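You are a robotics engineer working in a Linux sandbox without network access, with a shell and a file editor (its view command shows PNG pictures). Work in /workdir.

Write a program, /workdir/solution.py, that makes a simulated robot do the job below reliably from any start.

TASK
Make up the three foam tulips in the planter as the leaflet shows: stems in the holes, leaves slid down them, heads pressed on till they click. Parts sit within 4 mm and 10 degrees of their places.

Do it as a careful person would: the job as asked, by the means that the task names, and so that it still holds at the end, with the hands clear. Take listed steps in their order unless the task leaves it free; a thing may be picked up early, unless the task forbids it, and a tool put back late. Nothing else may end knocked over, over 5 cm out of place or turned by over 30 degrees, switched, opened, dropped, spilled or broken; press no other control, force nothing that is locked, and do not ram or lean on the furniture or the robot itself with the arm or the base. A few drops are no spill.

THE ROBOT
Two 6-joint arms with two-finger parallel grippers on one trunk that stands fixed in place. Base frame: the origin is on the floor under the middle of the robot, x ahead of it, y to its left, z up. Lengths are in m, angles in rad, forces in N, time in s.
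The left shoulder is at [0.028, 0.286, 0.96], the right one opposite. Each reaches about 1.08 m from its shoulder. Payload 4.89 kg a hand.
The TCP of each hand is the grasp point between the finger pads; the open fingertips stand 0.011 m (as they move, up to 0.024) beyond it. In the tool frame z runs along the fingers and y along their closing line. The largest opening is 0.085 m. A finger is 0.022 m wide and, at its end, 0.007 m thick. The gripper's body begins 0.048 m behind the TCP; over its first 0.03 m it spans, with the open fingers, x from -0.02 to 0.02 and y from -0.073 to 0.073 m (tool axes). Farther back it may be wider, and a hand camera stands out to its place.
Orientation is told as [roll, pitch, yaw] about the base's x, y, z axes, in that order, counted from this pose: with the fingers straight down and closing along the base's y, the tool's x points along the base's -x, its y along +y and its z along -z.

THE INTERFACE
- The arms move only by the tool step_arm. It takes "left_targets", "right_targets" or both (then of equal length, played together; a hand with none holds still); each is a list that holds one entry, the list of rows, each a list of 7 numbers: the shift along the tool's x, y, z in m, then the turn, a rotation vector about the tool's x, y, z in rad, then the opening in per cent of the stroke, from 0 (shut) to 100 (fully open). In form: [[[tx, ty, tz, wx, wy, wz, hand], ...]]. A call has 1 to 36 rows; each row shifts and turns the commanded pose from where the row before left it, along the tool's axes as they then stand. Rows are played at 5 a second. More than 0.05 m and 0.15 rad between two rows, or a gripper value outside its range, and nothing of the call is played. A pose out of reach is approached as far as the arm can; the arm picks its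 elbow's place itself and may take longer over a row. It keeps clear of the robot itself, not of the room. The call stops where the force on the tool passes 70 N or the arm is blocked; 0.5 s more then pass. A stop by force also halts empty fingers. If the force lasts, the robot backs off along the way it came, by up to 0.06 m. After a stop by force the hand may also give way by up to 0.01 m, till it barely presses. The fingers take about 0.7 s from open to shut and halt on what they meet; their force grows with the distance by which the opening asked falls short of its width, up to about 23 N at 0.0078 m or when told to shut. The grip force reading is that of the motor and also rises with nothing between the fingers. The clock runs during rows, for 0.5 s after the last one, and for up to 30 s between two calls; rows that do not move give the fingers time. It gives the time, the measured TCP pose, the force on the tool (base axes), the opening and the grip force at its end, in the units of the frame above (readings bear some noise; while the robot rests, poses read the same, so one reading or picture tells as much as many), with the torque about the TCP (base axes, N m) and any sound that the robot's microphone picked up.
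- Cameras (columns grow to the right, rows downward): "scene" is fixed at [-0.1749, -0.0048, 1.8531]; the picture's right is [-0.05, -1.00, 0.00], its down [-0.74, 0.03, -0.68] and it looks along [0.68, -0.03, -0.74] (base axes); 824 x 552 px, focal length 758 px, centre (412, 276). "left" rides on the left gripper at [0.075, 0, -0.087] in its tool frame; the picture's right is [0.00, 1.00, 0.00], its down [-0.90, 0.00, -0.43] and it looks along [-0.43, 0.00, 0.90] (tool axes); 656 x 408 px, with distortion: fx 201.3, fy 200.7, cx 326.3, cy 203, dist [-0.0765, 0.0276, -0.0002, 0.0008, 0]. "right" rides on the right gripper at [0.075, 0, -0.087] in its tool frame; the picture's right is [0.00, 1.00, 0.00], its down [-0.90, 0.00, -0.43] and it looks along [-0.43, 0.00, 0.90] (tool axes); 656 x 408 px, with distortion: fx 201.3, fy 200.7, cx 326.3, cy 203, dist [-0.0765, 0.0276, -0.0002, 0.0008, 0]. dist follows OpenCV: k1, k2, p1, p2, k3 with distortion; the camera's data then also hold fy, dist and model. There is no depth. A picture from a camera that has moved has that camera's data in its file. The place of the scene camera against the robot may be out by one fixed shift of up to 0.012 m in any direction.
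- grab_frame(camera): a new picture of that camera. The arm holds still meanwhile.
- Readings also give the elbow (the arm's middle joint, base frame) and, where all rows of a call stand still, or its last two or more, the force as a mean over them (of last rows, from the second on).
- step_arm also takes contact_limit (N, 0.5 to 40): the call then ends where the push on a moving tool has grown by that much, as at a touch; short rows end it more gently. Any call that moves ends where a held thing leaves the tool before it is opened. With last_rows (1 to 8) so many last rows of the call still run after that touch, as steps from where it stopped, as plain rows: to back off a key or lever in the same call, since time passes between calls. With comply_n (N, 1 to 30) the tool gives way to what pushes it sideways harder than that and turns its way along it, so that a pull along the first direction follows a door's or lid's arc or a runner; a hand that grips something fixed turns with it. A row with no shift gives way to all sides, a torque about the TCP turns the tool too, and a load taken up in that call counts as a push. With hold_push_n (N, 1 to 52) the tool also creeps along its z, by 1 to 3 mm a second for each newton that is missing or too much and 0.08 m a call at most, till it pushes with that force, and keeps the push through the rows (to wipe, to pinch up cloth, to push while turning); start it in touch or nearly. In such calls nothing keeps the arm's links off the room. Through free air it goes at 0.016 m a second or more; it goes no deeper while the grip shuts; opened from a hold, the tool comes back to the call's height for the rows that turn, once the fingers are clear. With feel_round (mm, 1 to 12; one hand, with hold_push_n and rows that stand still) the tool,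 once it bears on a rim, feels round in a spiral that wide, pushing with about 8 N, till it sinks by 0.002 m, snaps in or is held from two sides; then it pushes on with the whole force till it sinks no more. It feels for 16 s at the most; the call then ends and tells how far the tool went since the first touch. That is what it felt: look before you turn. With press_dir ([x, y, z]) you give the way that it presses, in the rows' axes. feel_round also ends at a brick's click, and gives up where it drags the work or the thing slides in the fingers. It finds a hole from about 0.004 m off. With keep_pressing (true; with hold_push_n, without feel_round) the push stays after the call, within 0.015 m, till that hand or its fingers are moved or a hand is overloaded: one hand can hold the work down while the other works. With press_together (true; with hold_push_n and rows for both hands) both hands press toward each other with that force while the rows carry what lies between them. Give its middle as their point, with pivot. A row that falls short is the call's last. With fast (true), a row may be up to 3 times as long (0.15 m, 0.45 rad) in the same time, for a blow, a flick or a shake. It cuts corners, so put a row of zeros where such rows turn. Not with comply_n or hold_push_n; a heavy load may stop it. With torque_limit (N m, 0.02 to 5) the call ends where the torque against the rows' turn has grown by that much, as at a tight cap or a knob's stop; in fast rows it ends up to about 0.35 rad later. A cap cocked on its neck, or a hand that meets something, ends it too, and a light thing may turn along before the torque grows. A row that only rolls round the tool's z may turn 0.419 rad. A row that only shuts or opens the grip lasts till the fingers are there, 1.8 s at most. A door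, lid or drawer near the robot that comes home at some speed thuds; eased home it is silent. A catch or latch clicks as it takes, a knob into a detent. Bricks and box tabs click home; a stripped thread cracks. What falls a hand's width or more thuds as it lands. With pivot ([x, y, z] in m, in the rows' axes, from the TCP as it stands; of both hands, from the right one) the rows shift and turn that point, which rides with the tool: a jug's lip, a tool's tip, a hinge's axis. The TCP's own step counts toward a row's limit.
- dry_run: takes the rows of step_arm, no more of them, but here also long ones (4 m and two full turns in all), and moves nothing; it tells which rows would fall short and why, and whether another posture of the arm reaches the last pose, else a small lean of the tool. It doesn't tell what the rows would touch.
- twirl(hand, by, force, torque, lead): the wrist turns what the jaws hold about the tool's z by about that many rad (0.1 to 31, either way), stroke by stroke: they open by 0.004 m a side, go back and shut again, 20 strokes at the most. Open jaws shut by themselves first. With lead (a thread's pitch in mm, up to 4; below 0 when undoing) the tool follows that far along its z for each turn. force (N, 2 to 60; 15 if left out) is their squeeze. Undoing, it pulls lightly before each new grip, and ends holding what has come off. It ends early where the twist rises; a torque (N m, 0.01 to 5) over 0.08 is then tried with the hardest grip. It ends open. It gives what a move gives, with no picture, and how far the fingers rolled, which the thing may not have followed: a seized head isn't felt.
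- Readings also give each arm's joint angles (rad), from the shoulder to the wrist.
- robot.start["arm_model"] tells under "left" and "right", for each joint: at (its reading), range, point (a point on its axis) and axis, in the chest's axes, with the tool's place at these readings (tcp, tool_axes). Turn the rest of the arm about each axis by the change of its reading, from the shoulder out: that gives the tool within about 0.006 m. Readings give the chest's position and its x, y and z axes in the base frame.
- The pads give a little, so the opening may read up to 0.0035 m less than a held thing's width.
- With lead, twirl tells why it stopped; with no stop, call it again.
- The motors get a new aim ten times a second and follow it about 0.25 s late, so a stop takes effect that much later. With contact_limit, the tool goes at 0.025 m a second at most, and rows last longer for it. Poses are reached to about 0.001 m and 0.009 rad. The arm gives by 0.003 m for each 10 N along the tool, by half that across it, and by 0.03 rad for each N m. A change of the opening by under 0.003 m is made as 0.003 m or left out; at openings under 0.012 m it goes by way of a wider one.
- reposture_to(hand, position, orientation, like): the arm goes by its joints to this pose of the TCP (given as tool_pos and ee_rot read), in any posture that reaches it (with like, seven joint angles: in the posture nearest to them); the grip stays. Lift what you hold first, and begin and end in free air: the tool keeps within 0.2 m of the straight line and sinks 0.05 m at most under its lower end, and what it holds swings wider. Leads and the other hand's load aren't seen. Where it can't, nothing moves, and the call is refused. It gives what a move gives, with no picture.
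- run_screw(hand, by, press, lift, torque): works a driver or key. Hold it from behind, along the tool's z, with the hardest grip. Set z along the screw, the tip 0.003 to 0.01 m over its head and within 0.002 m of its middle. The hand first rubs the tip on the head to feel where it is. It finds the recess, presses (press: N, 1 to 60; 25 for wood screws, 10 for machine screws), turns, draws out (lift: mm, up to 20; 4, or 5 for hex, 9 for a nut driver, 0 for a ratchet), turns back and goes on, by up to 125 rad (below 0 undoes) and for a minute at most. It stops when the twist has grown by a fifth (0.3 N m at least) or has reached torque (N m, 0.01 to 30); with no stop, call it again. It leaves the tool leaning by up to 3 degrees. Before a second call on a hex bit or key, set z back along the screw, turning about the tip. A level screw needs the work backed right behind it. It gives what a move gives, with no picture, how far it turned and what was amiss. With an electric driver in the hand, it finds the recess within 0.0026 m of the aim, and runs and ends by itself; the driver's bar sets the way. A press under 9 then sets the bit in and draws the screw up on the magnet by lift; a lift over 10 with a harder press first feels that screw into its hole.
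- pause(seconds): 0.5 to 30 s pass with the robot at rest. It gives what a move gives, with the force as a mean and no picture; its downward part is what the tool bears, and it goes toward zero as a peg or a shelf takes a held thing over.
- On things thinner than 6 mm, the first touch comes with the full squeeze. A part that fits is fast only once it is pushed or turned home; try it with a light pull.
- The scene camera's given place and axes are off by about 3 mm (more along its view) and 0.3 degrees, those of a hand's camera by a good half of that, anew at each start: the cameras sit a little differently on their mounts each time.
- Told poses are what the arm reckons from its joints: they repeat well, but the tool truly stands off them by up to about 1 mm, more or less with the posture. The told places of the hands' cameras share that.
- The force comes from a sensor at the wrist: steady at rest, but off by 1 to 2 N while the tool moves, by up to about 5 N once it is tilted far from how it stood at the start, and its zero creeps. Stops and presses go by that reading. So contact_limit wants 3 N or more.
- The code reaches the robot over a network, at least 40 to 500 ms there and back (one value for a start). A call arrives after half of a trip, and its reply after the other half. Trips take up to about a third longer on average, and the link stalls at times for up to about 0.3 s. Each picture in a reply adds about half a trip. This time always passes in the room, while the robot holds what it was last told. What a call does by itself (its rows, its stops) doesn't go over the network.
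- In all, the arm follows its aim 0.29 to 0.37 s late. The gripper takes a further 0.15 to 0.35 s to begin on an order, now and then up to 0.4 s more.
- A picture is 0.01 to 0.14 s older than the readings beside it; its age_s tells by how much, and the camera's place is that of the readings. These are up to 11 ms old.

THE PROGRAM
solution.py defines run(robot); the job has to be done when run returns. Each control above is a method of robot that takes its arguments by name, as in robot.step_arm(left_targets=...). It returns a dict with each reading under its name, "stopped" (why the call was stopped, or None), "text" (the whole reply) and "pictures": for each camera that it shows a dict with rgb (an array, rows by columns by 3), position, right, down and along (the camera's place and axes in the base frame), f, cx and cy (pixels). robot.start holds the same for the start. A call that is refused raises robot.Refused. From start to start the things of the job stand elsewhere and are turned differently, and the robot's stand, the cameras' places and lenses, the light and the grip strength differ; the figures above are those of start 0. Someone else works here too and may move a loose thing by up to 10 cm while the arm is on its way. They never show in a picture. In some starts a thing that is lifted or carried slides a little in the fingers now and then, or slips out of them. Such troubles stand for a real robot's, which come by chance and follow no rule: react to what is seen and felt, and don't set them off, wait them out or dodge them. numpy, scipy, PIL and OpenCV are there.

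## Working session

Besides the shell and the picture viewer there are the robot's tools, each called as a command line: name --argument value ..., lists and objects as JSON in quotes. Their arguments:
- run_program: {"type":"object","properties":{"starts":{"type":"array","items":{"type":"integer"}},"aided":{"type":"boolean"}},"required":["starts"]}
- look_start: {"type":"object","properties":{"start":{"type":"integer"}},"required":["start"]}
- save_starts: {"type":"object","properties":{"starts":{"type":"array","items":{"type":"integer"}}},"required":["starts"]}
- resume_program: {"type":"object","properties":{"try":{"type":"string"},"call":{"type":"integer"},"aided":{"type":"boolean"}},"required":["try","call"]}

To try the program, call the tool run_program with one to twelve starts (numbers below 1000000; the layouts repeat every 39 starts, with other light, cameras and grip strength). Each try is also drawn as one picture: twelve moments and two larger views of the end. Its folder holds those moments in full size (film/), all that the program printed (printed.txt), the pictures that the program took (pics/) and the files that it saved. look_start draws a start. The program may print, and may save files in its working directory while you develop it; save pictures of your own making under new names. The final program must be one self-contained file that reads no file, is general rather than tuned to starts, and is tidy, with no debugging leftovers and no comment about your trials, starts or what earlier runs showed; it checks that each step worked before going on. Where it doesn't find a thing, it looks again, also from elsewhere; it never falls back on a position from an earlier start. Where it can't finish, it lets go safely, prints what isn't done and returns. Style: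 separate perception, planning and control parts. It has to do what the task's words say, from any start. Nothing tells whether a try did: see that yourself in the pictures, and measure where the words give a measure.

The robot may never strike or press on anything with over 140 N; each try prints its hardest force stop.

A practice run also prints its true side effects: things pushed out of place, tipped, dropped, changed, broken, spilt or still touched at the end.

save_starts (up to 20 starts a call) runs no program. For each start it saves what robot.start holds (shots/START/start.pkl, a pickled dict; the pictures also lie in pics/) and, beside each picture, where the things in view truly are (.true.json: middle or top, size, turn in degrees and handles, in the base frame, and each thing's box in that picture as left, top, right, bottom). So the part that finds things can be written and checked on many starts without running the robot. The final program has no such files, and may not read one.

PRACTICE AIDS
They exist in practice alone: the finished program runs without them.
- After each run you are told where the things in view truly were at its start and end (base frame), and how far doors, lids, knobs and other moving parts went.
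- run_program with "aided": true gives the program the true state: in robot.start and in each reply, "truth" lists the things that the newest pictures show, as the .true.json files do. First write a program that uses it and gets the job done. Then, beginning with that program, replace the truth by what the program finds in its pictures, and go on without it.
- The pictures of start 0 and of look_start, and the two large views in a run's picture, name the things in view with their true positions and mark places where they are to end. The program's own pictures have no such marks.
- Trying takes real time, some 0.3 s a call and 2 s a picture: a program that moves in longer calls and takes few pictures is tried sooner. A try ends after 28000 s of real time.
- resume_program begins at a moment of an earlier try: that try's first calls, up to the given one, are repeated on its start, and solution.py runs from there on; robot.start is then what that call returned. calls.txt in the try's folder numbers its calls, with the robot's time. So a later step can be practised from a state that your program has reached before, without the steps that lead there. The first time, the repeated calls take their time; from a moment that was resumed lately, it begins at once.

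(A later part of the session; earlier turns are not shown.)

```bash
cd /workdir && cat src/6_job.py
```

```text
# =============================================================================
# The job
# =============================================================================

CRAMPED = 9                 # the cost of a plan from which on it is better to make room first
PATIENCE = 14               # how many actions in a row may bring no progress
LEAF_TOLERANCE = 5.5 * DEG  # errors beyond these two are corrected
HEAD_TOLERANCE = 2.1 * MM
PRESSES = (26, 33, 40)      # N
TROUBLES = (Setback, ValueError, cv2.error)     # the last two come of pictures that show too little to work with


class Job:
    def __init__(self, robot):
        self.robot = robot
        self.arms = [Arm(robot, side) for side in ('left', 'right')]
        self.scene = Camera()
        self.bench = self.arm = self.planner = None
        self.pending = None     # the step whose part is thought to be in the planter but was not seen there
        self.presses = {}       # for each head that is set on but has not clicked: the forces left to try
        self.trued = False      # whether the tulips have been set right since a part was last added
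        self.doubted = False    # whether the planter has been looked for anew since then
        self.idle = 0           # how many actions there have been since then
        self.scans = 0

    # --- Getting about ---------------------------------------------------------------------------

    def use(self, arm):
        """Makes `arm` the working one and parks the other."""
        other, = (each for each in self.arms if each is not arm)
        self.arm, self.planner = other, Planner(other, arm, self.bench)
        self.park()
        self.arm, self.planner = arm, Planner(arm, other, self.bench)

    def park(self):
        """Takes the working arm as far out of the way as it can go."""
        model = self.arm.model
        with contextlib.suppress(Setback):
            self.travel(model.tools(model.parked[None])[0], model.parked)

    def travel(self, goal, joints=None):
        legs = self.planner.route(goal, joints)
        if legs is None and self.bench.surveyed and self.look_at_planter([(0, 0.35, -1)], distance=0.39):
            legs = self.planner.route(goal, joints)
        if legs is None:
            raise Setback('there is no free way')
        self.arm.follow(legs)

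    def set_fingers(self, opening):
        """Sets the empty fingers, first drawing them back from anything that they would meet."""
        arm = self.arm
        if opening != arm.opening:
            tool = self.planner.finger_room(opening)
            if norm(origin(tool) - origin(arm.tool)) > 1 * MM:
                log('  ROOM', norm(origin(tool) - origin(arm.tool)) / MM) #DEBUG
                arm.move(tool)
            arm.grip(opening)
            if arm.gap > opening + 4 * MM:
                arm.release(STROKE)
                raise Setback('something came between the fingers')

    def look(self):
        """A view from the working hand, whose load is checked in it."""
        arm, picture = self.arm, self.arm.take_picture()
        if arm.load is None:
            return arm.view(picture)
        self.track(arm.view(picture))
        return arm.view(picture, arm.held)

    def look_at(self, target, distance, toward, facing=None):
        """A list with one view of the target, or with none if the hand cannot get there."""
        for goal in self.planner.viewpoints(target, distance, toward, facing):
            legs = self.planner.route(goal)
            if legs:
                self.arm.follow(legs)
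                return [self.look()]
        return []

    def look_at_planter(self, directions, height=0, distance=0.21):
        middle = hole_pose(self.bench.planter.place, 1) @ rise(height)
        return [view for toward in directions
                for view in self.look_at(origin(middle), distance, middle[:3, :3] @ toward)]

    # --- Finding things --------------------------------------------------------------------------

    def find_bench(self):
        """Finds the planter, the table and the leaflet, raising the hands for new pictures if need be."""
        pictures = self.robot.start['pictures']
        for _ in range(4):
            views = [View(pictures['scene'], self.scene)] + [arm.view(pictures[arm.side]) for arm in self.arms]
            planter, score = find_planter(views, (0.6, 0), 1.0)
            if score > 0.45:
                break
            for arm in self.arms:
                arm.move(pose([-0.03, 0.08 if arm.side == 'left' else -0.08, 0.06]) @ arm.tool)
            pictures = {name: self.robot.grab_frame(camera=name)['pictures'][name] for name in pictures}
        else:
            raise Setback('the planter is not to be seen')
        learn_cast(views, origin(planter), 0.2)
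        table = find_table(views, planter)
        if planter[:3, 1] @ table[:3, 1] < 0:
            planter = planter @ spin(np.pi)
        self.bench = Bench(table, find_leaflet(views, table), planter)
        log('bench', score, self.bench.planter, self.bench.leaflet) #DEBUG
        middle = origin(planter) + 0.1 * table[:3, 0]
        self.use(min(self.arms, key=lambda arm: norm(arm.model.points[0] - middle)))

    def scan(self):
        """Views all along the table, each time from another side."""
        table, slant = self.bench.table.place, (0, 0.35, -0.35)[self.scans % 3]
        self.scans += 1
        return [view for along in (0.33, 0.155, -0.02, -0.195, -0.37)
                for view in self.look_at(origin(table @ pose([along + slant / 10, -0.05, 0])), 0.39,
                                         table[:3, :3] @ (slant, 0.35, -1), heading(table) + np.pi / 2)]

    def locate_planter(self, views):
        """Finds the planter anew if it is not where it was, and measures it. Returns close views of it."""
        bench = self.bench
        planter, quality = fit_planter(views, bench.planter.place, bench.fitted.values())
        if quality < 0.5:
            planter, _ = find_planter(views, origin(bench.planter.place), 0.3, [bench.leaflet])
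            if planter[:3, 0] @ bench.planter.place[:3, 0] < 0:
                planter = planter @ spin(np.pi)
            bench.move_planter(planter)
            planter, quality = fit_planter(views, planter, bench.fitted.values())
        log('planter q', quality) #DEBUG
        if quality < 0.35:
            raise Setback('the planter is not to be seen')
        bench.move_planter(planter)
        close = self.look_at_planter([(0.45, 0, -1), (0, 0.8, -1), (0, 0.2, -1), (-0.45, 0, -1)])
        if not self.arm.calibrated:
            learn_cast(views + close, origin(planter), 0.2)
            marks = hole_marks(views + close, planter, [bench.leaflet, *bench.fitted.values()])
            if len(marks) < 6:
                raise Setback('the holes are not to be seen')
            bench.move_planter(calibrate(views + close, planter, marks))
            self.arm.calibrated = True
            log('planter', len(close), len(marks), origin(self.arm.camera.seat) / MM, turn_of(self.arm.camera.seat) / DEG) #DEBUG
        else:
            self.check_planter(close)
        log('planter', bench.planter) #DEBUG
        return close

    def check_planter(self, views):
        """Makes sure that the planter is where it was, and follows it if it has been nudged."""
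        bench = self.bench
        if all(presence(view, bench.planter, []) is None for view in views):
            return
        planter, quality = fit_planter(views, bench.planter.place, bench.fitted.values())
        change = inv(bench.planter.place) @ planter
        log('  planter', quality, origin(change) / MM, heading(change) / DEG) #DEBUG
        if quality < 0.62 and not self.doubted:
            self.doubted = True
            raise Setback('the planter may have been moved')
        if quality > 0.55 and (norm(origin(change)) > 1.5 * MM or abs(heading(change)) > 1.2 * DEG):
            bench.move_planter(planter)

    def face_planter(self, views):
        """Settles which side of the planter is its front, by the print on it."""
        bench = self.bench
        for toward in (None, (0, -0.9, -1), (0.5, 1, -1), (-0.5, 1, -1)):
            views = views + self.look_at_planter([toward] if toward else [])
            for turn in (0, np.pi):
                side = bench.planter.place @ spin(turn)
                printed = print_on_side(views, side, [bench.leaflet])
                if printed is not None:
                    log('print', turn, printed) #DEBUG
                    bench.move_planter(side if printed > 0.02 else side @ spin(np.pi))
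                    return
        raise Setback("the planter's sides are not to be seen")

    def survey(self):
        """Finds where everything is."""
        arm, bench = self.arm, self.bench
        if arm.load is None:
            self.set_fingers(STROKE)
        views = self.scan()
        if not views:
            raise Setback('the hand cannot get over the table')
        if not bench.surveyed:
            bench.leaflet.place = find_leaflet(views, bench.table.place)
        close = self.locate_planter(views)
        views += close
        if not bench.surveyed:
            bench.table.place = find_table(views, bench.planter.place)
            bench.leaflet.place = find_leaflet(views, bench.table.place)
            self.face_planter(views)
        if self.pending and arm.load is None:
            self.confirm(close)
        self.check_holes(close)
        bench.holders, bench.loose = [], []
        bench.holders = find_holders(views, bench.table.place, bench.things())
        self.take_stock(views, PARTS)
        bench.surveyed = True
        fallen = [part for part in bench.loose if is_lying(part.place)]
        for part, side in itertools.product(fallen, (-0.5, 0.5)):
            views += self.look_at(part.middle, 0.2, bench.table.place[:3, :3] @ (side, 0.3, -1))
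        self.take_stock(views, [part.name for part in fallen])
        log('stock', *bench.holders, *bench.loose) #DEBUG

    def take_stock(self, views, names):
        """Finds the loose parts of these kinds, the plainest ones first."""
        bench, load = self.bench, self.arm.load
        bench.loose = [part for part in bench.loose if part.name not in names]
        for name in filter(names.__contains__, ('yellow', 'pink', 'white', 'leaf', 'stem')):
            count = len(bench.wanted(name)) - bool(load and load.name == name)
            bench.loose += find_parts(name, views, bench.things(), bench.table, bench.on_table, count)

    def measure(self, views, step):
        """Measures the part of a step in the planter. Returns it, or None if it does not show there."""
        bench, (name, hole) = self.bench, step
        known, place = bench.fitted.get(step), bench.seat(*step)
        if known:
            place = rise(origin(place)[2] - origin(known.place)[2]) @ known.place
        part, others = Thing(name, PARTS[name], place), bench.things([known])
        part.place, quality = fit_planted(views, part, hole_pose(bench.planter.place, hole), others)
        shares = [share for view in views for share in [presence(view, part, others)] if share is not None]
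        log('  measure', step, quality, np.array(shares), part, 'off', bench.error(part, hole)[0] / MM, bench.error(part, hole)[1] / DEG) #DEBUG
        return part if quality > 0.35 and np.mean(shares or [1]) > 0.5 else None

    def check_holes(self, views):
        """Strikes off any tulip of which nothing shows in its hole any more."""
        for hole in range(3):
            steps = [step for step in self.bench.fitted if step[1] == hole]
            if len(views) > 2 and not any(self.measure(views, step) for step in reversed(steps)):
                for step in steps:
                    del self.bench.fitted[step]
                    self.presses.pop(step, None)

    def confirm(self, views):
        """Counts the pending step as done if its part shows in its place."""
        part = self.measure(views, self.pending)
        if part:
            self.bench.fitted[self.pending], self.pending = part, None
            self.trued = self.doubted = False
        return part is not None

    # --- Picking up and setting down -------------------------------------------------------------

    def come_to(self, part, tool, opening):
        """Stops the hand short of a tool pose at a loose part for a last look. Returns that pose, corrected."""
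        self.set_fingers(opening)
        self.travel(tool @ rise(-STANDOFF))
        view, others, former = self.look(), self.bench.things([part]), part.place
        part.place, quality = fit_loose(view, part, others)
        share = presence(view, part, others)
        log('  refit', quality, share, part) #DEBUG
        if quality < 0.35 or (share is not None and share < 0.2):
            raise Setback(f'the {part.name} part is no longer where it was')
        tool = part.place @ inv(former) @ tool
        self.arm.move(tool @ rise(-STANDOFF))
        return tool

    def pick(self, grasp):
        arm, bench, part = self.arm, self.bench, grasp.part
        log('PICK', part, grasp.cost, 'slant', tilt(grasp.load.place @ DOWN) / DEG, 'w', grasp.width / MM) #DEBUG
        tool = self.come_to(part, grasp.tool, opening_for(grasp.width))
        if arm.feel(tool, 5, 5 * MM) and norm(origin(arm.tool) - origin(tool)) > 3 * MM:
            bench.misses.append(tool)
            arm.move(tool @ rise(-STANDOFF))
            raise Setback(f'something is in the way of the {part.name} part')
        arm.line_up(tool)
        arm.grip(squeeze_for(part.name, grasp.width), gently=part.name != 'stem')
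        if not arm.hold():
            bench.misses.append(tool)
            arm.release(opening_for(grasp.width))
            raise Setback(f'the fingers missed the {part.name} part')
        arm.load = Grasp(0, part, arm.tool, grasp.width).load
        # As they close, the fingers draw the part to their middle.
        arm.load.place[1, 3] = arm.load.expected[1, 3] = (inv(tool) @ part.place)[1, 3]
        bench.loose.remove(part)
        arm.feel(rise(30 * MM) @ tool, 8, 3 * MM)
        arm.move(rise(75 * MM) @ tool)
        self.look()

    def track(self, view):
        """Measures how the load sits in the fingers. It may have slid down at any time since the last look."""
        arm, load = self.arm, self.arm.load
        former_down = arm.tool[:3, :3] @ load.down
        expected = Thing(load.name, load.shape, arm.tool @ load.expected)
        place, quality = fit_held(view, expected, arm.gap, [-Z, former_down][:1 + (former_down[2] > -0.94)])
        log_held(self, view, Thing(load.name, load.shape, place), quality, None) #DEBUG
        load.place, load.down = inv(arm.tool) @ place, -arm.tool[2, :3]
        load.sure = quality > (0.18 if load.name == 'stem' else 0.33)
        # A stem's foot is easily taken for a hole or a shadow, so errors in its lean are not let add up.
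        if load.name != 'stem':
            load.expected = load.place
< truncated lines 288-326 >
...s whether it did."""
        def distance(part):
            return min(norm(part.middle - cramped.middle) for cramped in parts)

        near = sorted((part for part in self.bench.loose if part not in parts and distance(part) < 0.12), key=distance)
        for group in (parts, *([part] for part in near)):
            grasps = [grasp for part in group if part.name != 'stem' or is_lying(part.place)
                      for grasp in self.planner.grasps(part) + self.planner.holds(part) if grasp.cost < limit]
            for grasp in sorted(grasps, key=lambda grasp: grasp.cost)[:8]:
                if self.planner.can_come_to(grasp):
                    self.pick(grasp)
                    self.set_down()
                    return True
        return np.isinf(limit) and any(self.nudge(part) for part in parts if is_lying(part.place))

    # --- Fitting ---------------------------------------------------------------------------------

    def find_socket(self, views, hole):
        """Measures where the load is to enter. Returns that pose, and whether the socket itself was seen."""
        bench, name = self.bench, self.arm.load.name
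        if tilt(self.arm.tool @ DOWN) < 35 * DEG:
            self.check_planter(views[-1:])
        mouth = hole_pose(bench.planter.place, hole)
        if name == 'stem':
            spots = [find_hole(view, mouth, bench.fitted.values()) for view in views]
            spots = [spot for spot in spots if spot is not None]
            log('  hole', *[(spot - origin(mouth)) / MM for spot in spots]) #DEBUG
            return at(spots[-1] + 2 * MM * Z, mouth) if spots else mouth, bool(spots)
        stem = bench.fitted['stem', hole]
        place, quality = fit_planted(views, stem, mouth, bench.things([stem]))
        stem.place = place if quality > 0.25 else stem.place
        log('  stem', quality, stem) #DEBUG
        return bench.socket(name, hole)[0], quality > 0.25

    def gauge(self, socket):
        """Learns how far a held stem has slid, by drawing it up and setting its foot on the soil beside the hole."""
        arm, load = self.arm, self.arm.load
        foot = at(origin(socket) - 10 * MM * self.bench.table.place[:3, 1], arm.held.place)
        tool = foot @ inv(load.place)
        arm.feel(rise(35 * MM + max(origin(tool)[2] - origin(arm.tool)[2], 0)) @ arm.tool, 15, 4 * MM)
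        arm.feel(at([*origin(tool)[:2], origin(arm.tool)[2]], tool), 6, 4 * MM)
        if arm.feel(rise(-8 * MM) @ tool, step=3 * MM):
            log('  GAUGE', (origin(arm.tool) - origin(tool)) / MM) #DEBUG
            load.place = load.expected = load.expected @ rise(origin(tool)[2] - origin(arm.tool)[2])

    def bring_home(self, hole, socket, turn):
        """Takes a load that has entered its socket the rest of the way. Returns whether it got there.

        A stem has to meet the hole's floor, and a head the stem's tip. A leaf slides home by itself.
        """
        arm, load = self.arm, self.arm.load
        _, depth = self.bench.socket(load.name, hole)
        if load.name != 'stem':
            socket = at(origin(self.bench.seat('stem', hole) @ rise(STEM_LENGTH)), socket)
        home = socket @ rise(-depth) @ spin(turn) @ inv(load.place)
        if load.name == 'stem':
            arm.feel(rise(6 * MM) @ home, 6, 4 * MM)
        borne = arm.feel(home if load.name == 'leaf' else rise(-9 * MM) @ home, 4, 1.5 * MM)
        reached = (origin(socket) - origin(arm.held.place))[2]
        log('  HOME', reached / MM, borne) #DEBUG
        if load.name == 'stem':
            return borne and reached > 8 * MM
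        return reached > 0.6 * depth and (load.name == 'leaf' or (borne and reached < depth + 2.5 * MM))

    def enter(self, hole, turn):
        """Lines the load up over its socket and feels it in. Returns whether it went in."""
        arm, load = self.arm, self.arm.load
        socket, _ = self.bench.socket(load.name, hole)

        def over(height):
            return socket @ rise(height) @ spin(turn) @ inv(load.place)

        def reached():
            return (origin(socket) - origin(arm.held.place))[2]

        self.travel(over(HOVER + 35 * MM))
        high = self.look()
        socket, _ = self.find_socket([high], hole)
        for attempt, aside in enumerate(np.array([0, 0, 2.5, -2.5, 0, 5, -5]) * MM):
            arm.feel(over(HOVER), 6, 5 * MM)
            low = self.look()
            if not load.sure:
                return False
            socket, seen = self.find_socket([high, low], hole)
            sight = origin(arm.held.place) - origin(low.place)
            socket = pose(aside * sight * (1, 1, 0) / norm(sight[:2])) @ socket
            if not arm.feel(over(6 * MM), step=4 * MM):
                arm.line_up(over(6 * MM), origin(load.place))
                arm.feel(over(-11 * MM))
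            log('  ENTER', aside / MM, reached() / MM) #DEBUG
            if reached() > 7 * MM:
                if self.bring_home(hole, socket, turn):
                    return True
            elif load.name == 'stem' and attempt % 4 == 0:
                self.gauge(socket)
            elif reached() < -3 * MM:
                # An early touch means that the load has slid down in the fingers.
                load.place = load.expected = load.expected @ rise(reached())
            arm.feel(rise((HOVER + reached()).clip(5 * MM)) @ arm.tool, 15, 4 * MM)
            if not seen and load.name != 'stem':
                break
        return False

    def fit_load(self):
        """Brings the load to its place, or sets it down to be taken afresh."""
        arm, load, clicks = self.arm, self.arm.load, self.arm.clicks
        _, hole, turn = self.planner.placing(load)
        if hole is not None and load.sure:
            self.pending = (load.name, hole)
            try:
                entered = self.enter(hole, turn)
            except Setback:
                # A part that slips from the fingers as it enters is left where it is.
                foot = origin(inv(self.bench.socket(*self.pending)[0]) @ arm.tool @ load.place)
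                entered = arm.squeeze < 1 and foot[2] < 0 and norm(foot[:2]) < 10 * MM
                if not entered:
                    raise
            if entered:
                if load.name in HEADS and arm.clicks == clicks:
                    self.presses[self.pending] = list(PRESSES)
                arm.release(load.release)
                if not self.confirm([self.look()]):
                    arm.retake(load)
                    raise Setback(f'the {load.name} part does not show in its place')
                return
            load.failures += 1
            if load.name == 'stem' and load.failures < 3:
                raise Setback('the stem did not go in')
        self.set_down()
        self.survey()

    def fetch(self, name):
        """Picks up a part of this kind, or makes it easier to pick up."""
        parts = [part for part in self.bench.loose if part.name == name]
        if not parts:
            raise Setback(f'no {name} part is to be seen')
        cost, grasp = min(map(self.planner.plan, parts), key=first)
        if cost < CRAMPED + 2 * self.idle or not self.make_room(parts, cost - 3):
            if np.isfinite(cost):
                self.pick(grasp)
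                return
            self.use(self.planner.other)
        self.survey()

    # --- Finishing -------------------------------------------------------------------------------

    def inspect(self):
        """Measures the parts in the planter from above."""
        bench = self.bench
        views = self.look_at_planter([(0, 0.45, -1), (0.35, 0, -1), (-0.35, 0, -1)], 0.08, 0.2)
        self.check_planter(views)
        for step in list(bench.fitted):
            part = self.measure(views, step)
            if part:
                bench.fitted[step] = part
            elif step[0] != 'stem':
                del bench.fitted[step]
                self.pending = step
                raise Setback(f'the {step[0]} part no longer shows in its place')
        bench.centre_on_leaves()

    def turn_leaf(self, step):
        """Turns a leaf on its stem toward the way it should stand, by closing the fingers round one blade."""
        arm, leaf = self.arm, self.bench.fitted[step]
        wrong = self.bench.error(leaf, step[1])[1]
        tool = self.planner.pinch(leaf, -np.sign(wrong) * min(abs(wrong) + PINCH_PLAY, 22 * DEG))
        log('PINCH', step, None if tool is None else tilt(tool @ DOWN) / DEG) #DEBUG
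        if tool is not None:
            self.set_fingers(PINCH_OPENING)
            self.travel(tool @ rise(-50 * MM))
            if not arm.feel(tool, step=4 * MM):
                arm.line_up(tool)
                arm.grip(PINCH_GAP)
            arm.release(PINCH_OPENING)

    def press(self, step, force=None):
        """Sets the shut fingertips on a head, draws it over the middle of its hole and, if asked, presses it on."""
        arm, bench, head, clicks = self.arm, self.bench, self.bench.fitted[step], self.arm.clicks
        tool = self.planner.thumb(head)
        if tool is None:
            raise Setback(f'the {head.name} head cannot be reached')
        self.set_fingers(0)
        self.travel(rise(50 * MM) @ tool)
        view = self.look()
        self.check_planter([view])
        head.place = (self.measure([view], step) or head).place
        top, proper = [origin(place @ rise(HEAD_HEIGHT)) for place in (head.place, bench.seat(*step))]
        tool = at(top + fingertip(0) * Z, tool)
        arm.feel(rise(8 * MM) @ tool, step=4 * MM)
        arm.line_up(at([*top[:2], origin(arm.tool)[2]], tool))
        if arm.feel(rise(-6 * MM) @ tool, step=1 * MM):
            log('  TOUCH', (origin(arm.tool) - origin(tool)) / MM, 'drag', (proper - top) / MM) #DEBUG
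            # Tipped as far as it goes, a stem has its foot at the far side of the hole. Drawn a little
            # past the middle from there, it comes to rest against that side, nearly upright.
            inward, level = (proper - top)[:2] / norm((proper - top)[:2]), origin(arm.tool)[2] - 1 * MM
            for offset in [1 * MM] if force else [-HEAD_SWAYS[step[1]], 1.7 * MM]:
                arm.feel(at([*(proper[:2] + offset * inward), level], tool), 12, 1 * MM)
            if force:
                arm.feel(rise(-30 * MM) @ arm.tool, force, 1 * MM)
                log('  PRESS', force, (origin(arm.tool) - origin(tool)) / MM, arm.clicks - clicks) #DEBUG
        if force:
            self.presses[step].remove(force)
        if arm.clicks > clicks:
            self.presses.pop(step, None)
        arm.feel(rise(12 * MM) @ arm.tool, 40, 2 * MM)
        arm.move(rise(35 * MM) @ arm.tool)

    def true_up(self):
        """Turns the leaves till they stand as the leaflet shows, and sets upright any tulip that leans."""
        for ease in np.linspace(0, 1, 9):
            self.inspect()
            errors = {step: self.bench.error(part, step[1]) for step, part in self.bench.fitted.items()}
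            turned = [step for step, (_, turn) in errors.items() if step[0] == 'leaf' and abs(turn) > LEAF_TOLERANCE]
            leaning = [step for step, (shift, _) in errors.items()
                       if step[0] in HEADS and shift > HEAD_TOLERANCE + ease * MM]
            if ease == 1 or not turned + leaning:
                break
            for step in turned:
                self.turn_leaf(step)
            for step in leaning:
                self.press(step)
        self.trued = True

    # --- The whole -------------------------------------------------------------------------------

    def advance(self):
        """Does what is due next. Returns False once nothing is."""
        due = [name for name, hole in STEPS if (name, hole) not in self.bench.fitted]
        unpressed = [step for step in self.bench.fitted if self.presses.get(step)]
        if self.arm.load:
            self.fit_load()
        elif unpressed:
            self.press(unpressed[0], self.presses[unpressed[0]][0])
        elif not self.trued and set(due) in (set(HEADS), set()):
            self.true_up()
        elif due:
            self.fetch(due[0])
        else:
            return False
        return True

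    def recover(self):
        """Backs off, and takes stock of the load and the bench."""
        arm = self.arm
        arm.feel(rise(65 * MM) @ arm.tool if arm.load else arm.tool @ rise(-40 * MM), 15, 5 * MM)
        if arm.load:
            self.look()
        self.survey()

    def work(self):
        self.find_bench()
        in_doubt, most = True, 0
        while self.idle < PATIENCE:
            try:
                if in_doubt:
                    self.recover()
                in_doubt = False
                if not self.advance():
                    return
            except TROUBLES as trouble:
                print(f'Setback: {trouble}')
                log('SETBACK', trouble, '' if isinstance(trouble, Setback) else 'EXC ' + traceback.format_exc()) #DEBUG
                in_doubt = True
            self.idle = 0 if len(self.bench.fitted) > most else self.idle + 1
            most = max(most, len(self.bench.fitted))
        raise Setback('no more progress is being made')

    def let_go(self):
        """Puts down what is still in the hand: on a free place if there is one, else on whatever is below."""
        arm = self.arm
        if arm.load:
            try:
                self.set_down()
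            except Setback:
                arm.feel(rise(TABLE_TOP - arm.held.cloud[:, 2].min()) @ arm.tool, step=4 * MM)
                arm.release(STROKE)

    def withdraw(self):
        arm = self.arm
        if arm:
            self.let_go()
            self.set_fingers(STROKE)
            self.park()

    def shortcomings(self):
        """What is not as the task asks."""
        for step in STEPS:
            part = self.bench and self.bench.fitted.get(step)
            label = f'the {step[0]}{" head" * (step[0] in HEADS)} of tulip {step[1] + 1}'
            if not part:
                yield f'{label} is not fitted'
                continue
            shift, turn = self.bench.error(part, step[1])
            if shift > 4 * MM:
                yield f'{label} is {shift / MM:.1f} mm from its place'
            if step[0] == 'leaf' and abs(turn) > 10 * DEG:
                yield f'{label} is turned by {abs(turn) / DEG:.0f} degrees'
            if step in self.presses:
                yield f'{label} did not click'

    def run(self):
        for stage in (self.work, self.withdraw):
            try:
                stage()
            except TROUBLES as trouble:
                print(f'Stopping: {trouble}')
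                log('STOP', trouble, '' if isinstance(trouble, Setback) else 'EXC ' + traceback.format_exc()) #DEBUG
            log_end(self) #DEBUG
        missing = list(self.shortcomings())
        print(f'Not done: {"; ".join(missing)}.' if missing else 'The three tulips are made up.')


def run(robot):
    Job(robot).run()
```

```bash
cd /workdir && sed -n 286,328p src/6_job.py; grep -v '    mv' runs/031_start186/log.txt | sed -n 1,150p | cut -c1-220
```

```text
        if load.name != 'stem':
            load.expected = load.place
        if not arm.hold():
            arm.load = None
            raise Setback(f'the {load.name} part is not in the hand')

    def set_down(self):
        """Puts the load on a free part of the table, if possible where it can be taken up well."""
        arm, load, planner = self.arm, self.arm.load, self.planner
        ways = planner.resting_places(load)
        ways[:8] = sorted(ways[:8], key=lambda way: max(planner.plan(Thing(load.name, load.shape, way[1]))[0], CRAMPED))
        for tool, _ in ways:
            legs = planner.route(rise(50 * MM) @ tool)
            if legs:
                arm.follow(legs)
                if not arm.feel(rise(8 * MM) @ tool, step=4 * MM):
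                    arm.feel(rise(-8 * MM) @ tool, step=1.5 * MM)
                log('SET DOWN', arm.held, origin(arm.tool)[2] - origin(tool)[2]) #DEBUG
                self.bench.loose.append(arm.held)
                self.pending = None
                arm.release(load.release)
                if load.name == 'leaf':
                    arm.retake(load)
                return
        raise Setback(f'there is nowhere to put the {load.name} part')

    def nudge(self, part):
        """Pushes a lying part over the table to where there is more room about it. Returns whether it could."""
        arm, way = self.arm, self.planner.nudge(part)
        if way is None or self.planner.route(way[0] @ rise(-STANDOFF), gap=1 * MM) is None:
            return False
        log('DRAG', part, way[1] / MM, tilt(way[0] @ DOWN) / DEG) #DEBUG
        tool = self.come_to(part, way[0], 0)
        arm.feel(tool, step=4 * MM)
        log('  DRAG touch', (origin(arm.tool) - origin(tool)) / MM) #DEBUG
        arm.feel(pose(way[1]) @ arm.tool, 5, 3 * MM)
        arm.move(arm.tool @ rise(-STANDOFF))
        return True

    def make_room(self, parts, limit):
        """Moves one of these cramped parts to a free place, or else a part near them. Returns whether it did."""
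        def distance(part):
            return min(norm(part.middle - cramped.middle) for cramped in parts)
  0 p2  bench 0.93 <planter e[-1.1 -1.3 0.0] t0.0/0.0 y178.0> <leaflet [922.5 -32.5 852.5] t0 y-46>
 12 p7  planter q 0.89
 21 p11 planter 4 24 [1.6 0.3 0.9] [0.1 0.0 -0.1]
 21 p11 planter <planter e[1.1 0.1 -0.1] t0.0/0.0 y179.5>
 21 p11 print 0 0.01
 21 p11   cand yellow 0.60 0.80 <yellow e[0.5 -0.0 -0.7] t1.3/0.0>
 21 p11   cand pink 0.60 0.88 <pink e[1.0 0.5 -1.3] t0.4/0.0>
 21 p11   cand white 0.60 0.75 <white e[1.2 0.6 -1.5] t0.4/0.0>
 21 p11   cand leaf 0.60 0.89 <leaf e[0.9 -0.0 0.3] t0.1/0.0 y-0.2>
 21 p11   cand leaf 0.60 0.87 <leaf e[1.0 0.0 -0.9] t0.0/0.0 y-0.4>
 21 p11   cand leaf 0.60 0.85 <leaf e[0.8 -0.0 0.1] t0.0/0.0 y-0.2>
 21 p11   cand stem 0.60 0.91 <stem e[1.0 -0.0 -0.4] t1.5/1.0>
 21 p11   cand stem 0.60 0.86 <stem e[1.8 0.4 -0.5] t1.2/1.0>
 21 p11   cand stem 0.60 0.85 <stem e[1.5 -0.2 -0.5] t1.2/1.0>
 21 p11 stock <rack e[-1.4 0.6 0.0] t0.0/0.0> <board e[3.6 -3.9 3.0] t0.0/0.0> <board e[3.4 -4.6 0.0] t0.0/0.0> <yellow e[0.5 -0.0 -0.7] t1.3/0.0> <pink e[1.0 0.5 -1.3] t0.4/0.0> <white e[1.2 0.6 -1.5] t0.4/0.0> <leaf e[
 21 p11 PICK <stem e[1.5 -0.2 -0.5] t1.2/1.0> 0.12 slant 0.00 w 6.00
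 24 p12   refit 0.57 0.56 <stem e[1.5 -0.8 -0.5] t1.3/1.0>
 30 p13   held 0.69 None 5.60 <stem e[1.7 -0.3 14.9] t1.7/1.0> d [0.1 -0.3 -0.0]
 32 p14   held 0.65 None 5.60 <stem e[1.0 0.8 15.2] t0.8/1.0> d [0.1 0.5 0.0]
 32 p14   planter 0.87 [-0.2 -0.3 -0.0] 0.07
 32 p14   hole [-0.2 -0.1 -2.0]
 34 p15   held 0.57 None 5.60 <stem e[2.0 1.3 15.3] t0.8/1.0> d [1.2 0.7 0.0]
 34 p15   planter 0.79 [-0.3 -0.2 -0.0] 0.07
 34 p15   hole [-0.2 -0.1 -2.0]
 37 p15   ENTER 0.00 10.52
 39 p15   HOME 32.82 True
 42 p16   measure ('stem', 0) 0.76 [1.0] <stem e[0.5 0.2 -0.1] t0.5/0.0> off 0.32 -0.00
 42 p16 PICK <stem e[0.8 0.4 -0.5] t1.2/2.0> 1.06 slant 15.00 w 6.00
 44 p17   refit 0.86 1.00 <stem e[1.6 -0.5 -0.5] t1.8/2.0>
 50 p18   held 0.90 None 5.90 <stem e[1.8 -0.9 -0.1] t1.4/2.0> d [1.0 -0.3 -0.0]
 52 p19   held 0.91 None 5.90 <stem e[2.2 -0.1 -0.1] t0.3/1.0> d [-0.5 0.5 0.0]
 52 p19   planter 0.88 [0.4 -0.1 -0.0] 0.25
 52 p19   hole [0.4 -0.0 -2.0]
 54 p20   held 0.91 None 5.90 <stem e[2.4 -0.5 0.0] t0.3/0.0> d [0.4 -0.1 0.0]
 54 p20   planter 0.87 [0.5 0.2 -0.0] 0.18
 54 p20   hole [0.4 -0.0 -2.0]
 57 p20   ENTER 0.00 11.73
 59 p20   HOME 48.35 True
 62 p21   measure ('stem', 2) 0.85 [1.0] <stem e[1.1 -0.3 -0.1] t0.3/0.0> off 0.18 -0.00
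 62 p21 PICK <stem e[2.0 1.0 -0.4] t1.5/1.0> 1.58 slant 30.00 w 6.00
 64 p22   refit 0.83 1.00 <stem e[0.3 -0.1 -0.5] t1.8/1.0>
 71 p23   held 0.75 None 5.60 <stem e[4.2 -2.0 24.2] t1.7/3.0> d [-1.4 0.0 0.0]
 73 p24   held 0.72 None 5.60 <stem e[3.6 -0.0 23.3] t0.5/5.0> d [-0.6 -0.4 -0.0]
 73 p24   planter 0.82 [-0.4 -0.2 -0.0] 0.28
 73 p24   hole [0.2 0.3 -2.0]
 75 p25   held 0.72 None 5.60 <stem e[5.1 -0.3 24.0] t0.7/4.0> d [1.7 -0.2 0.0]
 75 p25   planter 0.77 [-0.5 0.0 -0.0] 0.27
 75 p25   hole [0.2 0.3 -2.0] [0.3 0.2 -2.0]
 80 p25   ENTER 0.00 0.07
 83 p25   GAUGE [-0.8 -0.5 24.0]
 86 p26   held 0.79 None 5.60 <stem e[6.7 0.4 0.0] t0.5/3.0> d [2.1 -1.2 -0.0]
 86 p26   planter 0.84 [-0.5 -0.3 -0.0] 0.24
 86 p26   hole [0.2 0.3 -2.0]
 89 p26   ENTER 0.00 11.17
 91 p26   HOME 24.27 True
 94 p27   measure ('stem', 1) 0.85 [1.0] <stem e[0.7 -0.1 -0.1] t1.4/1.0> off 1.57 0.01
 94 p27 PICK <leaf e[0.9 -0.0 0.3] t0.1/0.0 y-0.2> 0.13 slant 0.00 w 19.00
 97 p28   refit 0.84 1.00 <leaf e[0.8 0.0 0.4] t0.3/0.0 y0.4>
106 p29   held 0.86 None 16.30 <leaf e[1.1 0.6 -0.4] t0.6/0.0 y1.0> d [1.1 -0.1 -0.1]
109 p30   held 0.49 None 15.20 <leaf e[0.6 2.3 24.5] t2.2/15.0 y4.1> d [-1.5 1.2 0.9]
109 p30   planter 0.90 [0.2 -0.3 -0.0] 0.10
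109 p30   stem 0.74 <stem e[0.9 0.1 -0.1] t1.5/1.0>
111 p31   held 0.50 None 15.20 <leaf e[-0.3 1.7 24.4] t0.3/14.0 y2.9> d [0.0 -0.3 -0.2]
111 p31   planter 0.87 [0.2 -0.1 -0.0] 0.10
111 p31   stem 0.79 <stem e[1.0 -0.0 -0.1] t1.5/1.0>
112 p31   ENTER 0.00 -24.70
115 p32   held 0.46 None 15.20 <leaf e[1.4 0.2 -12.7] t4.1/14.0 y-0.4> d [-1.3 -0.4 -12.2]
115 p32   planter 0.90 [0.2 -0.3 -0.0] 0.04
115 p32   stem 0.84 <stem e[0.9 -0.0 -0.1] t1.4/1.0>
117 p32   ENTER 0.00 11.95
118 p32   HOME 12.17 True
121 p33   held 0.48 None 15.20 <leaf e[2.9 1.2 -12.2] t0.8/11.0 y1.1> d [0.4 0.5 0.2]
121 p33   planter 0.89 [0.2 -0.2 -0.0] 0.06
121 p33   stem 0.81 <stem e[1.0 -0.1 -0.1] t1.3/1.0>
125 p33   ENTER 2.50 10.58
126 p33   HOME 28.00 False
129 p34   measure ('leaf', 1) 0.19 [0.5] <leaf e[140.8 -41.7 56.5] t0.3/0.0 y-47.4> off 0.39 -46.95
130 p34 SETBACK the leaf part does not show in its place 
132 p35   held 0.58 None 15.20 <leaf e[2.5 -0.6 -6.0] t3.7/10.0 y4.6> d [-1.6 0.6 6.2]
134 p36   held 0.62 None 15.20 <leaf e[1.6 0.1 -6.0] t20.8/27.0> d [-0.1 1.8 0.4]
136 p37   held 0.68 None 15.20 <leaf e[2.0 0.9 -6.1] t21.9/27.0> d [0.3 1.1 0.6]
138 p38   held 0.76 None 15.20 <leaf e[0.8 -0.2 0.3] t25.9/27.0> d [1.1 0.9 7.2]
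140 p39   held 0.76 None 15.20 <leaf e[0.4 0.5 0.1] t26.7/27.0> d [-0.0 0.4 0.1]
142 p40   held 0.77 None 15.20 <leaf e[0.9 -0.5 0.1] t26.7/27.0> d [0.2 -0.1 0.1]
142 p40 planter q 0.84
145 p41   held 0.83 None 15.20 <leaf e[1.5 -0.3 -0.2] t14.1/14.0 y0.9> d [1.2 -0.8 -0.3]
148 p42   held 0.63 None 15.20 <leaf e[0.5 1.6 -0.2] t35.2/35.0> d [1.5 1.3 -0.5]
150 p43   held 0.75 None 14.80 <leaf e[1.1 -0.4 0.3] t15.2/15.0 y1.4> d [0.5 0.0 0.0]
152 p44   held 0.76 None 14.80 <leaf e[1.3 -0.3 0.4] t15.5/15.0 y0.9> d [0.4 0.2 0.0]
152 p44   planter 0.93 [0.2 0.2 -0.0] -0.09
152 p44 planter <planter e[0.7 0.5 -0.1] t0.0/0.0 y-0.3>
152 p44   measure ('stem', 0) 0.81 [1.0 1.0 1.0 1.0] <stem e[0.4 0.6 -0.2] t0.7/0.0> off 0.67 0.00
152 p44   measure ('stem', 1) 0.81 [1.0 1.0 1.0 1.0] <stem e[0.7 0.3 -0.1] t1.8/2.0> off 1.26 -0.00
152 p44   measure ('stem', 2) 0.82 [1.0 1.0 1.0 1.0] <stem e[1.3 0.8 -0.2] t0.4/0.0> off 0.81 -0.00
152 p44   cand yellow 0.60 0.78 <yellow e[0.7 -0.0 -1.0] t0.8/0.0>
152 p44   cand pink 0.60 0.85 <pink e[1.0 0.1 -0.5] t1.3/0.0>
152 p44   cand white 0.60 0.83 <white e[1.1 0.2 -1.1] t1.0/0.0>
152 p44   cand leaf 0.60 0.86 <leaf e[1.1 -0.1 -0.3] t0.1/0.0 y-0.4>
152 p44   cand leaf 0.60 0.84 <leaf e[0.8 -0.1 0.3] t0.6/0.0 y0.9>
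152 p44 stock <rack e[-1.4 0.6 0.0] t0.0/0.0> <board e[-1.3 -0.8 3.0] t0.0/0.0> <board e[-74.9 70.4 3.0] t0.0/0.0> <yellow e[0.7 -0.0 -1.0] t0.8/0.0> <pink e[1.0 0.1 -0.5] t1.3/0.0> <white e[1.1 0.2 -1.1] t1.0/0.0> <leaf
155 p45   held 0.77 None 14.80 <leaf e[0.7 -0.5 -0.3] t0.2/1.0 y1.3> d [2.4 -0.5 0.1]
155 p45   planter 0.90 [0.1 0.8 -0.0] -0.19
155 p45   stem 0.71 <stem e[0.9 0.9 -0.1] t0.5/0.0>
157 p46   held 0.74 None 14.80 <leaf e[0.6 0.2 -0.3] t0.2/1.0 y0.8> d [-0.1 -0.0 -0.0]
157 p46   planter 0.86 [0.0 0.5 -0.0] -0.17
157 p46   stem 0.82 <stem e[0.9 0.9 -0.1] t0.6/0.0>
159 p46   ENTER 0.00 11.86
160 p46   HOME 27.36 False
163 p47   measure ('leaf', 2) 0.18 [0.4] <leaf e[99.6 -69.9 56.6] t0.1/0.0 y-76.8> off 0.30 -76.44
165 p47 SETBACK the leaf part does not show in its place 
167 p48   held 0.80 None 14.40 <leaf e[0.8 -0.4 -0.4] t0.5/1.0 y1.0> d [-0.1 0.1 0.0]
169 p49   held 0.81 None 14.10 <leaf e[0.4 -0.6 0.2] t26.1/27.0> d [0.0 0.4 0.3]
171 p50   held 0.78 None 14.40 <leaf e[1.3 0.1 -0.7] t25.8/26.0> d [0.2 -0.0 0.0]
173 p51   held 0.74 None 14.40 <leaf e[0.7 0.1 -0.1] t25.8/26.0> d [0.2 -0.0 0.0]
175 p52   held 0.81 None 14.40 <leaf e[0.7 -0.2 -0.4] t25.7/26.0> d [-0.1 -0.2 -0.2]
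177 p53   held 0.82 None 14.40 <leaf e[0.9 -0.1 -0.3] t26.1/27.0> d [0.2 -0.1 -0.0]
177 p53 planter q 0.86
180 p54   held 0.80 None 14.10 <leaf e[0.6 0.3 -0.6] t15.8/16.0 y1.5> d [-0.3 -0.4 -0.0]
183 p55   held 0.66 None 14.10 <leaf e[0.7 1.0 -0.1] t34.8/35.0> d [1.8 0.6 0.6]
185 p56   held 0.74 None 14.10 <leaf e[1.9 0.1 -0.1] t16.2/16.0 y1.6> d [0.7 -0.2 0.1]
187 p57   held 0.74 None 14.10 <leaf e[1.8 0.2 -0.0] t15.9/16.0 y1.5> d [0.2 0.0 0.0]
187 p57   planter 0.95 [0.3 -0.1 0.0] -0.23
187 p57 planter <planter e[0.6 0.3 -0.1] t0.0/0.0 y0.5>
187 p57   measure ('stem', 0) 0.84 [1.0 1.0 1.0 1.0] <stem e[0.3 0.8 -0.2] t1.0/1.0> off 1.13 0.00
187 p57   measure ('stem', 1) 0.75 [1.0 1.0 1.0 0.8] <stem e[1.4 0.2 -0.2] t2.5/3.0> off 2.46 0.02
187 p57   measure ('stem', 2) 0.80 [1.0 1.0 1.0 1.0] <stem e[1.2 0.1 -0.1] t0.2/0.0> off 0.37 -0.00
187 p57   cand yellow 0.60 0.76 <yellow e[0.6 -0.1 -1.5] t0.5/0.0>
187 p57   cand pink 0.60 0.82 <pink e[1.2 0.5 -1.4] t1.1/0.0>
187 p57   cand white 0.60 0.74 <white e[1.0 0.3 -0.9] t0.2/0.0>
187 p57   cand leaf 0.60 0.87 <leaf e[1.1 0.2 -0.5] t0.3/0.0 y0.0>
187 p57   cand leaf 0.60 0.85 <leaf e[1.2 -0.2 -0.2] t0.2/0.0 y-0.3>
187 p57 stock <rack e[-1.4 0.6 0.0] t0.0/0.0> <board e[1.5 -6.0 3.0] t0.0/0.0> <board e[-72.8 68.3 3.0] t0.0/0.0> <yellow e[0.6 -0.1 -1.5] t0.5/0.0> <pink e[1.2 0.5 -1.4] t1.1/0.0> <white e[1.0 0.3 -0.9] t0.2/0.0> <leaf 
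190 p58   held 0.23 None 7.80 <leaf e[-4.8 -1.1 -22.8] t1.4/4.0 y-3.0> d [0.6 -0.7 -24.2]
190 p58   planter 0.82 [0.3 0.2 -0.0] -0.30
190 p58   stem 0.75 <stem e[0.9 0.3 -0.1] t0.1/0.0>
192 p59   held 0.38 None 7.00 <leaf e[-1.7 -0.8 -22.8] t2.7/5.0 y-7.3> d [2.9 -0.1 0.2]
192 p59   planter 0.79 [0.3 0.1 -0.0] -0.20
192 p59   stem 0.82 <stem e[1.0 0.3 -0.1] t0.1/0.0>
194 p59   ENTER 0.00 10.86
195 p59   HOME 29.05 False
198 p60   measure ('leaf', 2) 0.18 [0.5] <leaf e[101.9 -71.8 57.4] t0.7/0.0 y-72.2> off 1.40 -72.65
200 p60 SETBACK the leaf part does not show in its place 
202 p61   held 0.25 None 4.80 <leaf e[-0.1 3.1 -13.3] t4.2/6.0 y-7.6> d [-0.6 1.7 9.7]
204 p62   held 0.52 None 4.40 <leaf e[1.8 2.7 -2.5] t29.3/31.0> d [1.3 -3.9 9.2]
206 p63   held 0.59 None 4.40 <leaf e[1.6 1.6 -3.3] t23.9/24.0> d [0.5 0.6 0.5]
208 p64   held 0.62 None 4.10 <leaf e[2.4 1.5 -2.9] t24.1/24.0> d [0.6 -0.2 0.2]
210 p65   held 0.72 None 4.10 <leaf e[2.3 1.7 -3.3] t23.7/24.0> d [-0.1 -0.2 -0.2]
212 p66   held 0.72 None 4.10 <leaf e[1.5 1.2 -3.5] t23.8/24.0> d [-0.7 -0.1 -0.4]
212 p66 planter q 0.87
215 p67   held 0.70 None 1.10 <leaf e[1.6 0.0 -3.3] t18.2/19.0 y4.5> d [0.5 0.4 -0.1]
```

```bash
cd /workdir && ls runs/031_start186/pics | sed -n 28,50p; grep -n '' runs/031_start186/log.txt | sed -n '/^[0-9]*: *9[4-9] /,/^[0-9]*:133 /p' | cut -c1-200 | head -90
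```

```text
040_right.png
042_right.json
042_right.png
045_right.json
045_right.png
055_right.json
055_right.png
058_right.json
058_right.png
065_right.json
065_right.png
068_right.json
068_right.png
070_right.json
070_right.png
080_right.json
080_right.png
082_right.json
082_right.png
090_right.json
090_right.png
093_right.json
093_right.png
125: 94 p27   measure ('stem', 1) 0.85 [1.0] <stem e[0.7 -0.1 -0.1] t1.4/1.0> off 1.57 0.01
126: 94 p27 PICK <leaf e[0.9 -0.0 0.3] t0.1/0.0 y-0.2> 0.13 slant 0.00 w 19.00
127: 95 p27     mv 2  e [0.1 0.1 0.1] 0.00 F [1.1 0.2 0.0] gap 30.70 0.00 t 212.40  
128: 96 p27     mv 22  e [-0.8 -1.3 -2.6] 0.35 F [0.3 -0.7 0.8] gap 30.70 0.10 t 217.80  
129: 97 p28   refit 0.84 1.00 <leaf e[0.8 0.0 0.4] t0.3/0.0 y0.4>
130: 98 p28     mv 2  e [0.0 0.1 0.5] 0.21 F [-0.5 0.3 -0.3] gap 30.70 0.10 t 219.70  
131: 99 p28     mv 15 5 e [0.7 -0.2 0.2] 0.21 F [-0.7 -0.3 0.3] gap 30.70 0.00 t 223.50  
132:100 p28     mv 2  e [-0.7 0.8 0.2] 0.53 F [-0.1 -0.2 0.9] gap 30.70 0.10 t 224.80  
133:101 p28     mv 2  e [0.5 -0.1 -0.7] 0.21 F [-0.8 0.0 0.2] gap 30.70 0.10 t 226.10  
134:102 p28     mv 2  e [-0.5 -0.3 0.5] 0.21 F [0.0 0.2 0.3] gap 30.70 0.20 t 227.30  
135:103 p28     mv 5  e [0.1 0.0 -0.1] 0.00 F [-0.2 0.2 0.2] gap 18.10 19.70 t 230.10  
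136:104 p28     mv 10 8 e [-0.4 -0.4 0.3] 0.37 F [0.0 0.4 0.1] gap 18.10 19.50 t 232.90  
137:105 p28     mv 5  e [0.0 0.4 -0.4] 0.40 F [-0.5 0.3 -0.3] gap 16.30 13.60 t 234.80  
138:106 p29   held 0.86 None 16.30 <leaf e[1.1 0.6 -0.4] t0.6/0.0 y1.0> d [1.1 -0.1 -0.1]
139:107 p29     mv 36  e [0.9 -0.3 -1.5] 0.34 F [-0.2 0.5 -0.6] gap 15.20 10.90 t 243.90  
140:108 p29     mv 8  e [-0.5 0.1 0.3] 0.13 F [0.1 0.1 0.4] gap 15.20 10.80 t 246.40  
141:109 p30   held 0.49 None 15.20 <leaf e[0.6 2.3 24.5] t2.2/15.0 y4.1> d [-1.5 1.2 0.9]
142:109 p30   planter 0.90 [0.2 -0.3 -0.0] 0.10
143:109 p30   stem 0.74 <stem e[0.9 0.1 -0.1] t1.5/1.0>
144:110 p30     mv 8 6 e [0.8 -0.1 0.3] 0.35 F [0.2 0.0 -0.1] gap 15.20 11.20 t 249.70  
145:111 p31   held 0.50 None 15.20 <leaf e[-0.3 1.7 24.4] t0.3/14.0 y2.9> d [0.0 -0.3 -0.2]
146:111 p31   planter 0.87 [0.2 -0.1 -0.0] 0.10
147:111 p31   stem 0.79 <stem e[1.0 -0.0 -0.1] t1.5/1.0>
148:112 p31     mv 5 3.50 e [0.8 -0.5 18.7] 0.67 F [0.3 0.2 1.1] gap 15.20 11.50 t 251.80 stopped in row 2 (right hand): the force on the tool changed by as much as  
149:112 p31   ENTER 0.00 -24.70
150:113 p31     mv 7 15 e [-0.7 -0.3 0.3] 0.00 F [0.8 0.4 -0.1] gap 15.20 11.10 t 254.10  
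151:114 p31     mv 1 6 e [0.1 0.1 0.2] 0.17 F [-0.1 0.3 0.1] gap 15.20 11.20 t 255.20  
152:115 p32   held 0.46 None 15.20 <leaf e[1.4 0.2 -12.7] t4.1/14.0 y-0.4> d [-1.3 -0.4 -12.2]
153:115 p32   planter 0.90 [0.2 -0.3 -0.0] 0.04
154:115 p32   stem 0.84 <stem e[0.9 -0.0 -0.1] t1.4/1.0>
155:116 p32     mv 3 3.50 e [-0.2 0.5 0.0] 0.16 F [0.8 -0.1 0.9] gap 15.20 11.00 t 257.60  
156:117 p32     mv 9 3.50 e [-0.0 0.4 -1.0] 0.39 F [0.4 0.3 0.3] gap 15.20 11.30 t 260.20  
157:117 p32   ENTER 0.00 11.95
158:118 p32     mv 11 4 e [3.4 0.6 15.8] 0.39 F [0.0 0.4 1.9] gap 15.20 11.00 t 261.90 stopped in row 4 (right hand): the force on the tool changed by as much as  
159:118 p32   HOME 12.17 True
160:119 p32     mv 10 15 e [-0.6 0.1 0.4] 0.00 F [-0.4 -0.2 0.4] gap 15.20 10.80 t 264.70  
161:120 p32     mv 1 6 e [-0.3 -0.6 -0.8] 0.46 F [0.0 0.2 0.0] gap 15.20 11.10 t 265.80  
162:121 p33   held 0.48 None 15.20 <leaf e[2.9 1.2 -12.2] t0.8/11.0 y1.1> d [0.4 0.5 0.2]
163:121 p33   planter 0.89 [0.2 -0.2 -0.0] 0.06
164:121 p33   stem 0.81 <stem e[1.0 -0.1 -0.1] t1.3/1.0>
165:122 p33     mv 5 3.50 e [0.5 -0.1 0.3] 0.33 F [0.0 0.1 0.5] gap 15.20 10.70 t 268.50  
166:123 p33     mv 2  e [0.5 0.6 0.0] 0.37 F [0.6 -0.2 1.5] gap 15.20 10.60 t 269.70  
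167:124 p33     mv 2  e [-0.2 -0.4 -0.6] 0.24 F [0.1 0.4 1.6] gap 15.20 10.90 t 271.00  
168:125 p33     mv 9 3.50 e [-0.1 0.1 0.4] 0.33 F [0.3 0.2 0.8] gap 15.20 11.20 t 273.70  
169:125 p33   ENTER 2.50 10.58
170:126 p33     mv 12 4 e [-0.5 -0.3 0.0] 0.34 F [0.0 0.3 0.7] gap 15.20 10.70 t 277.10  
171:126 p33   HOME 28.00 False
172:127 p33     mv 2  e [0.5 0.2 -0.2] 0.24 F [0.3 0.0 0.7] gap 70.30 0.10 t 279.40  
173:128 p33     mv 5  e [-0.9 -0.6 0.0] 0.00 F [-0.1 -0.2 -0.7] gap 70.30 0.00 t 281.30  
174:129 p34   measure ('leaf', 1) 0.19 [0.5] <leaf e[140.8 -41.7 56.5] t0.3/0.0 y-47.4> off 0.39 -46.95
175:130 p34     mv 2  e [0.0 0.1 -0.1] 0.00 F [0.2 -0.3 -0.7] gap 15.20 10.10 t 284.10  
176:130 p34 SETBACK the leaf part does not show in its place 
177:131 p34     mv 14 15 e [1.3 0.9 0.2] 0.00 F [-0.2 0.5 -0.3] gap 15.20 9.90 t 287.90  
178:132 p35   held 0.58 None 15.20 <leaf e[2.5 -0.6 -6.0] t3.7/10.0 y4.6> d [-1.6 0.6 6.2]
179:133 p35     mv 27  e [-0.4 1.0 0.7] 0.52 F [0.3 0.8 1.0] gap 15.20 10.10 t 295.10  
```

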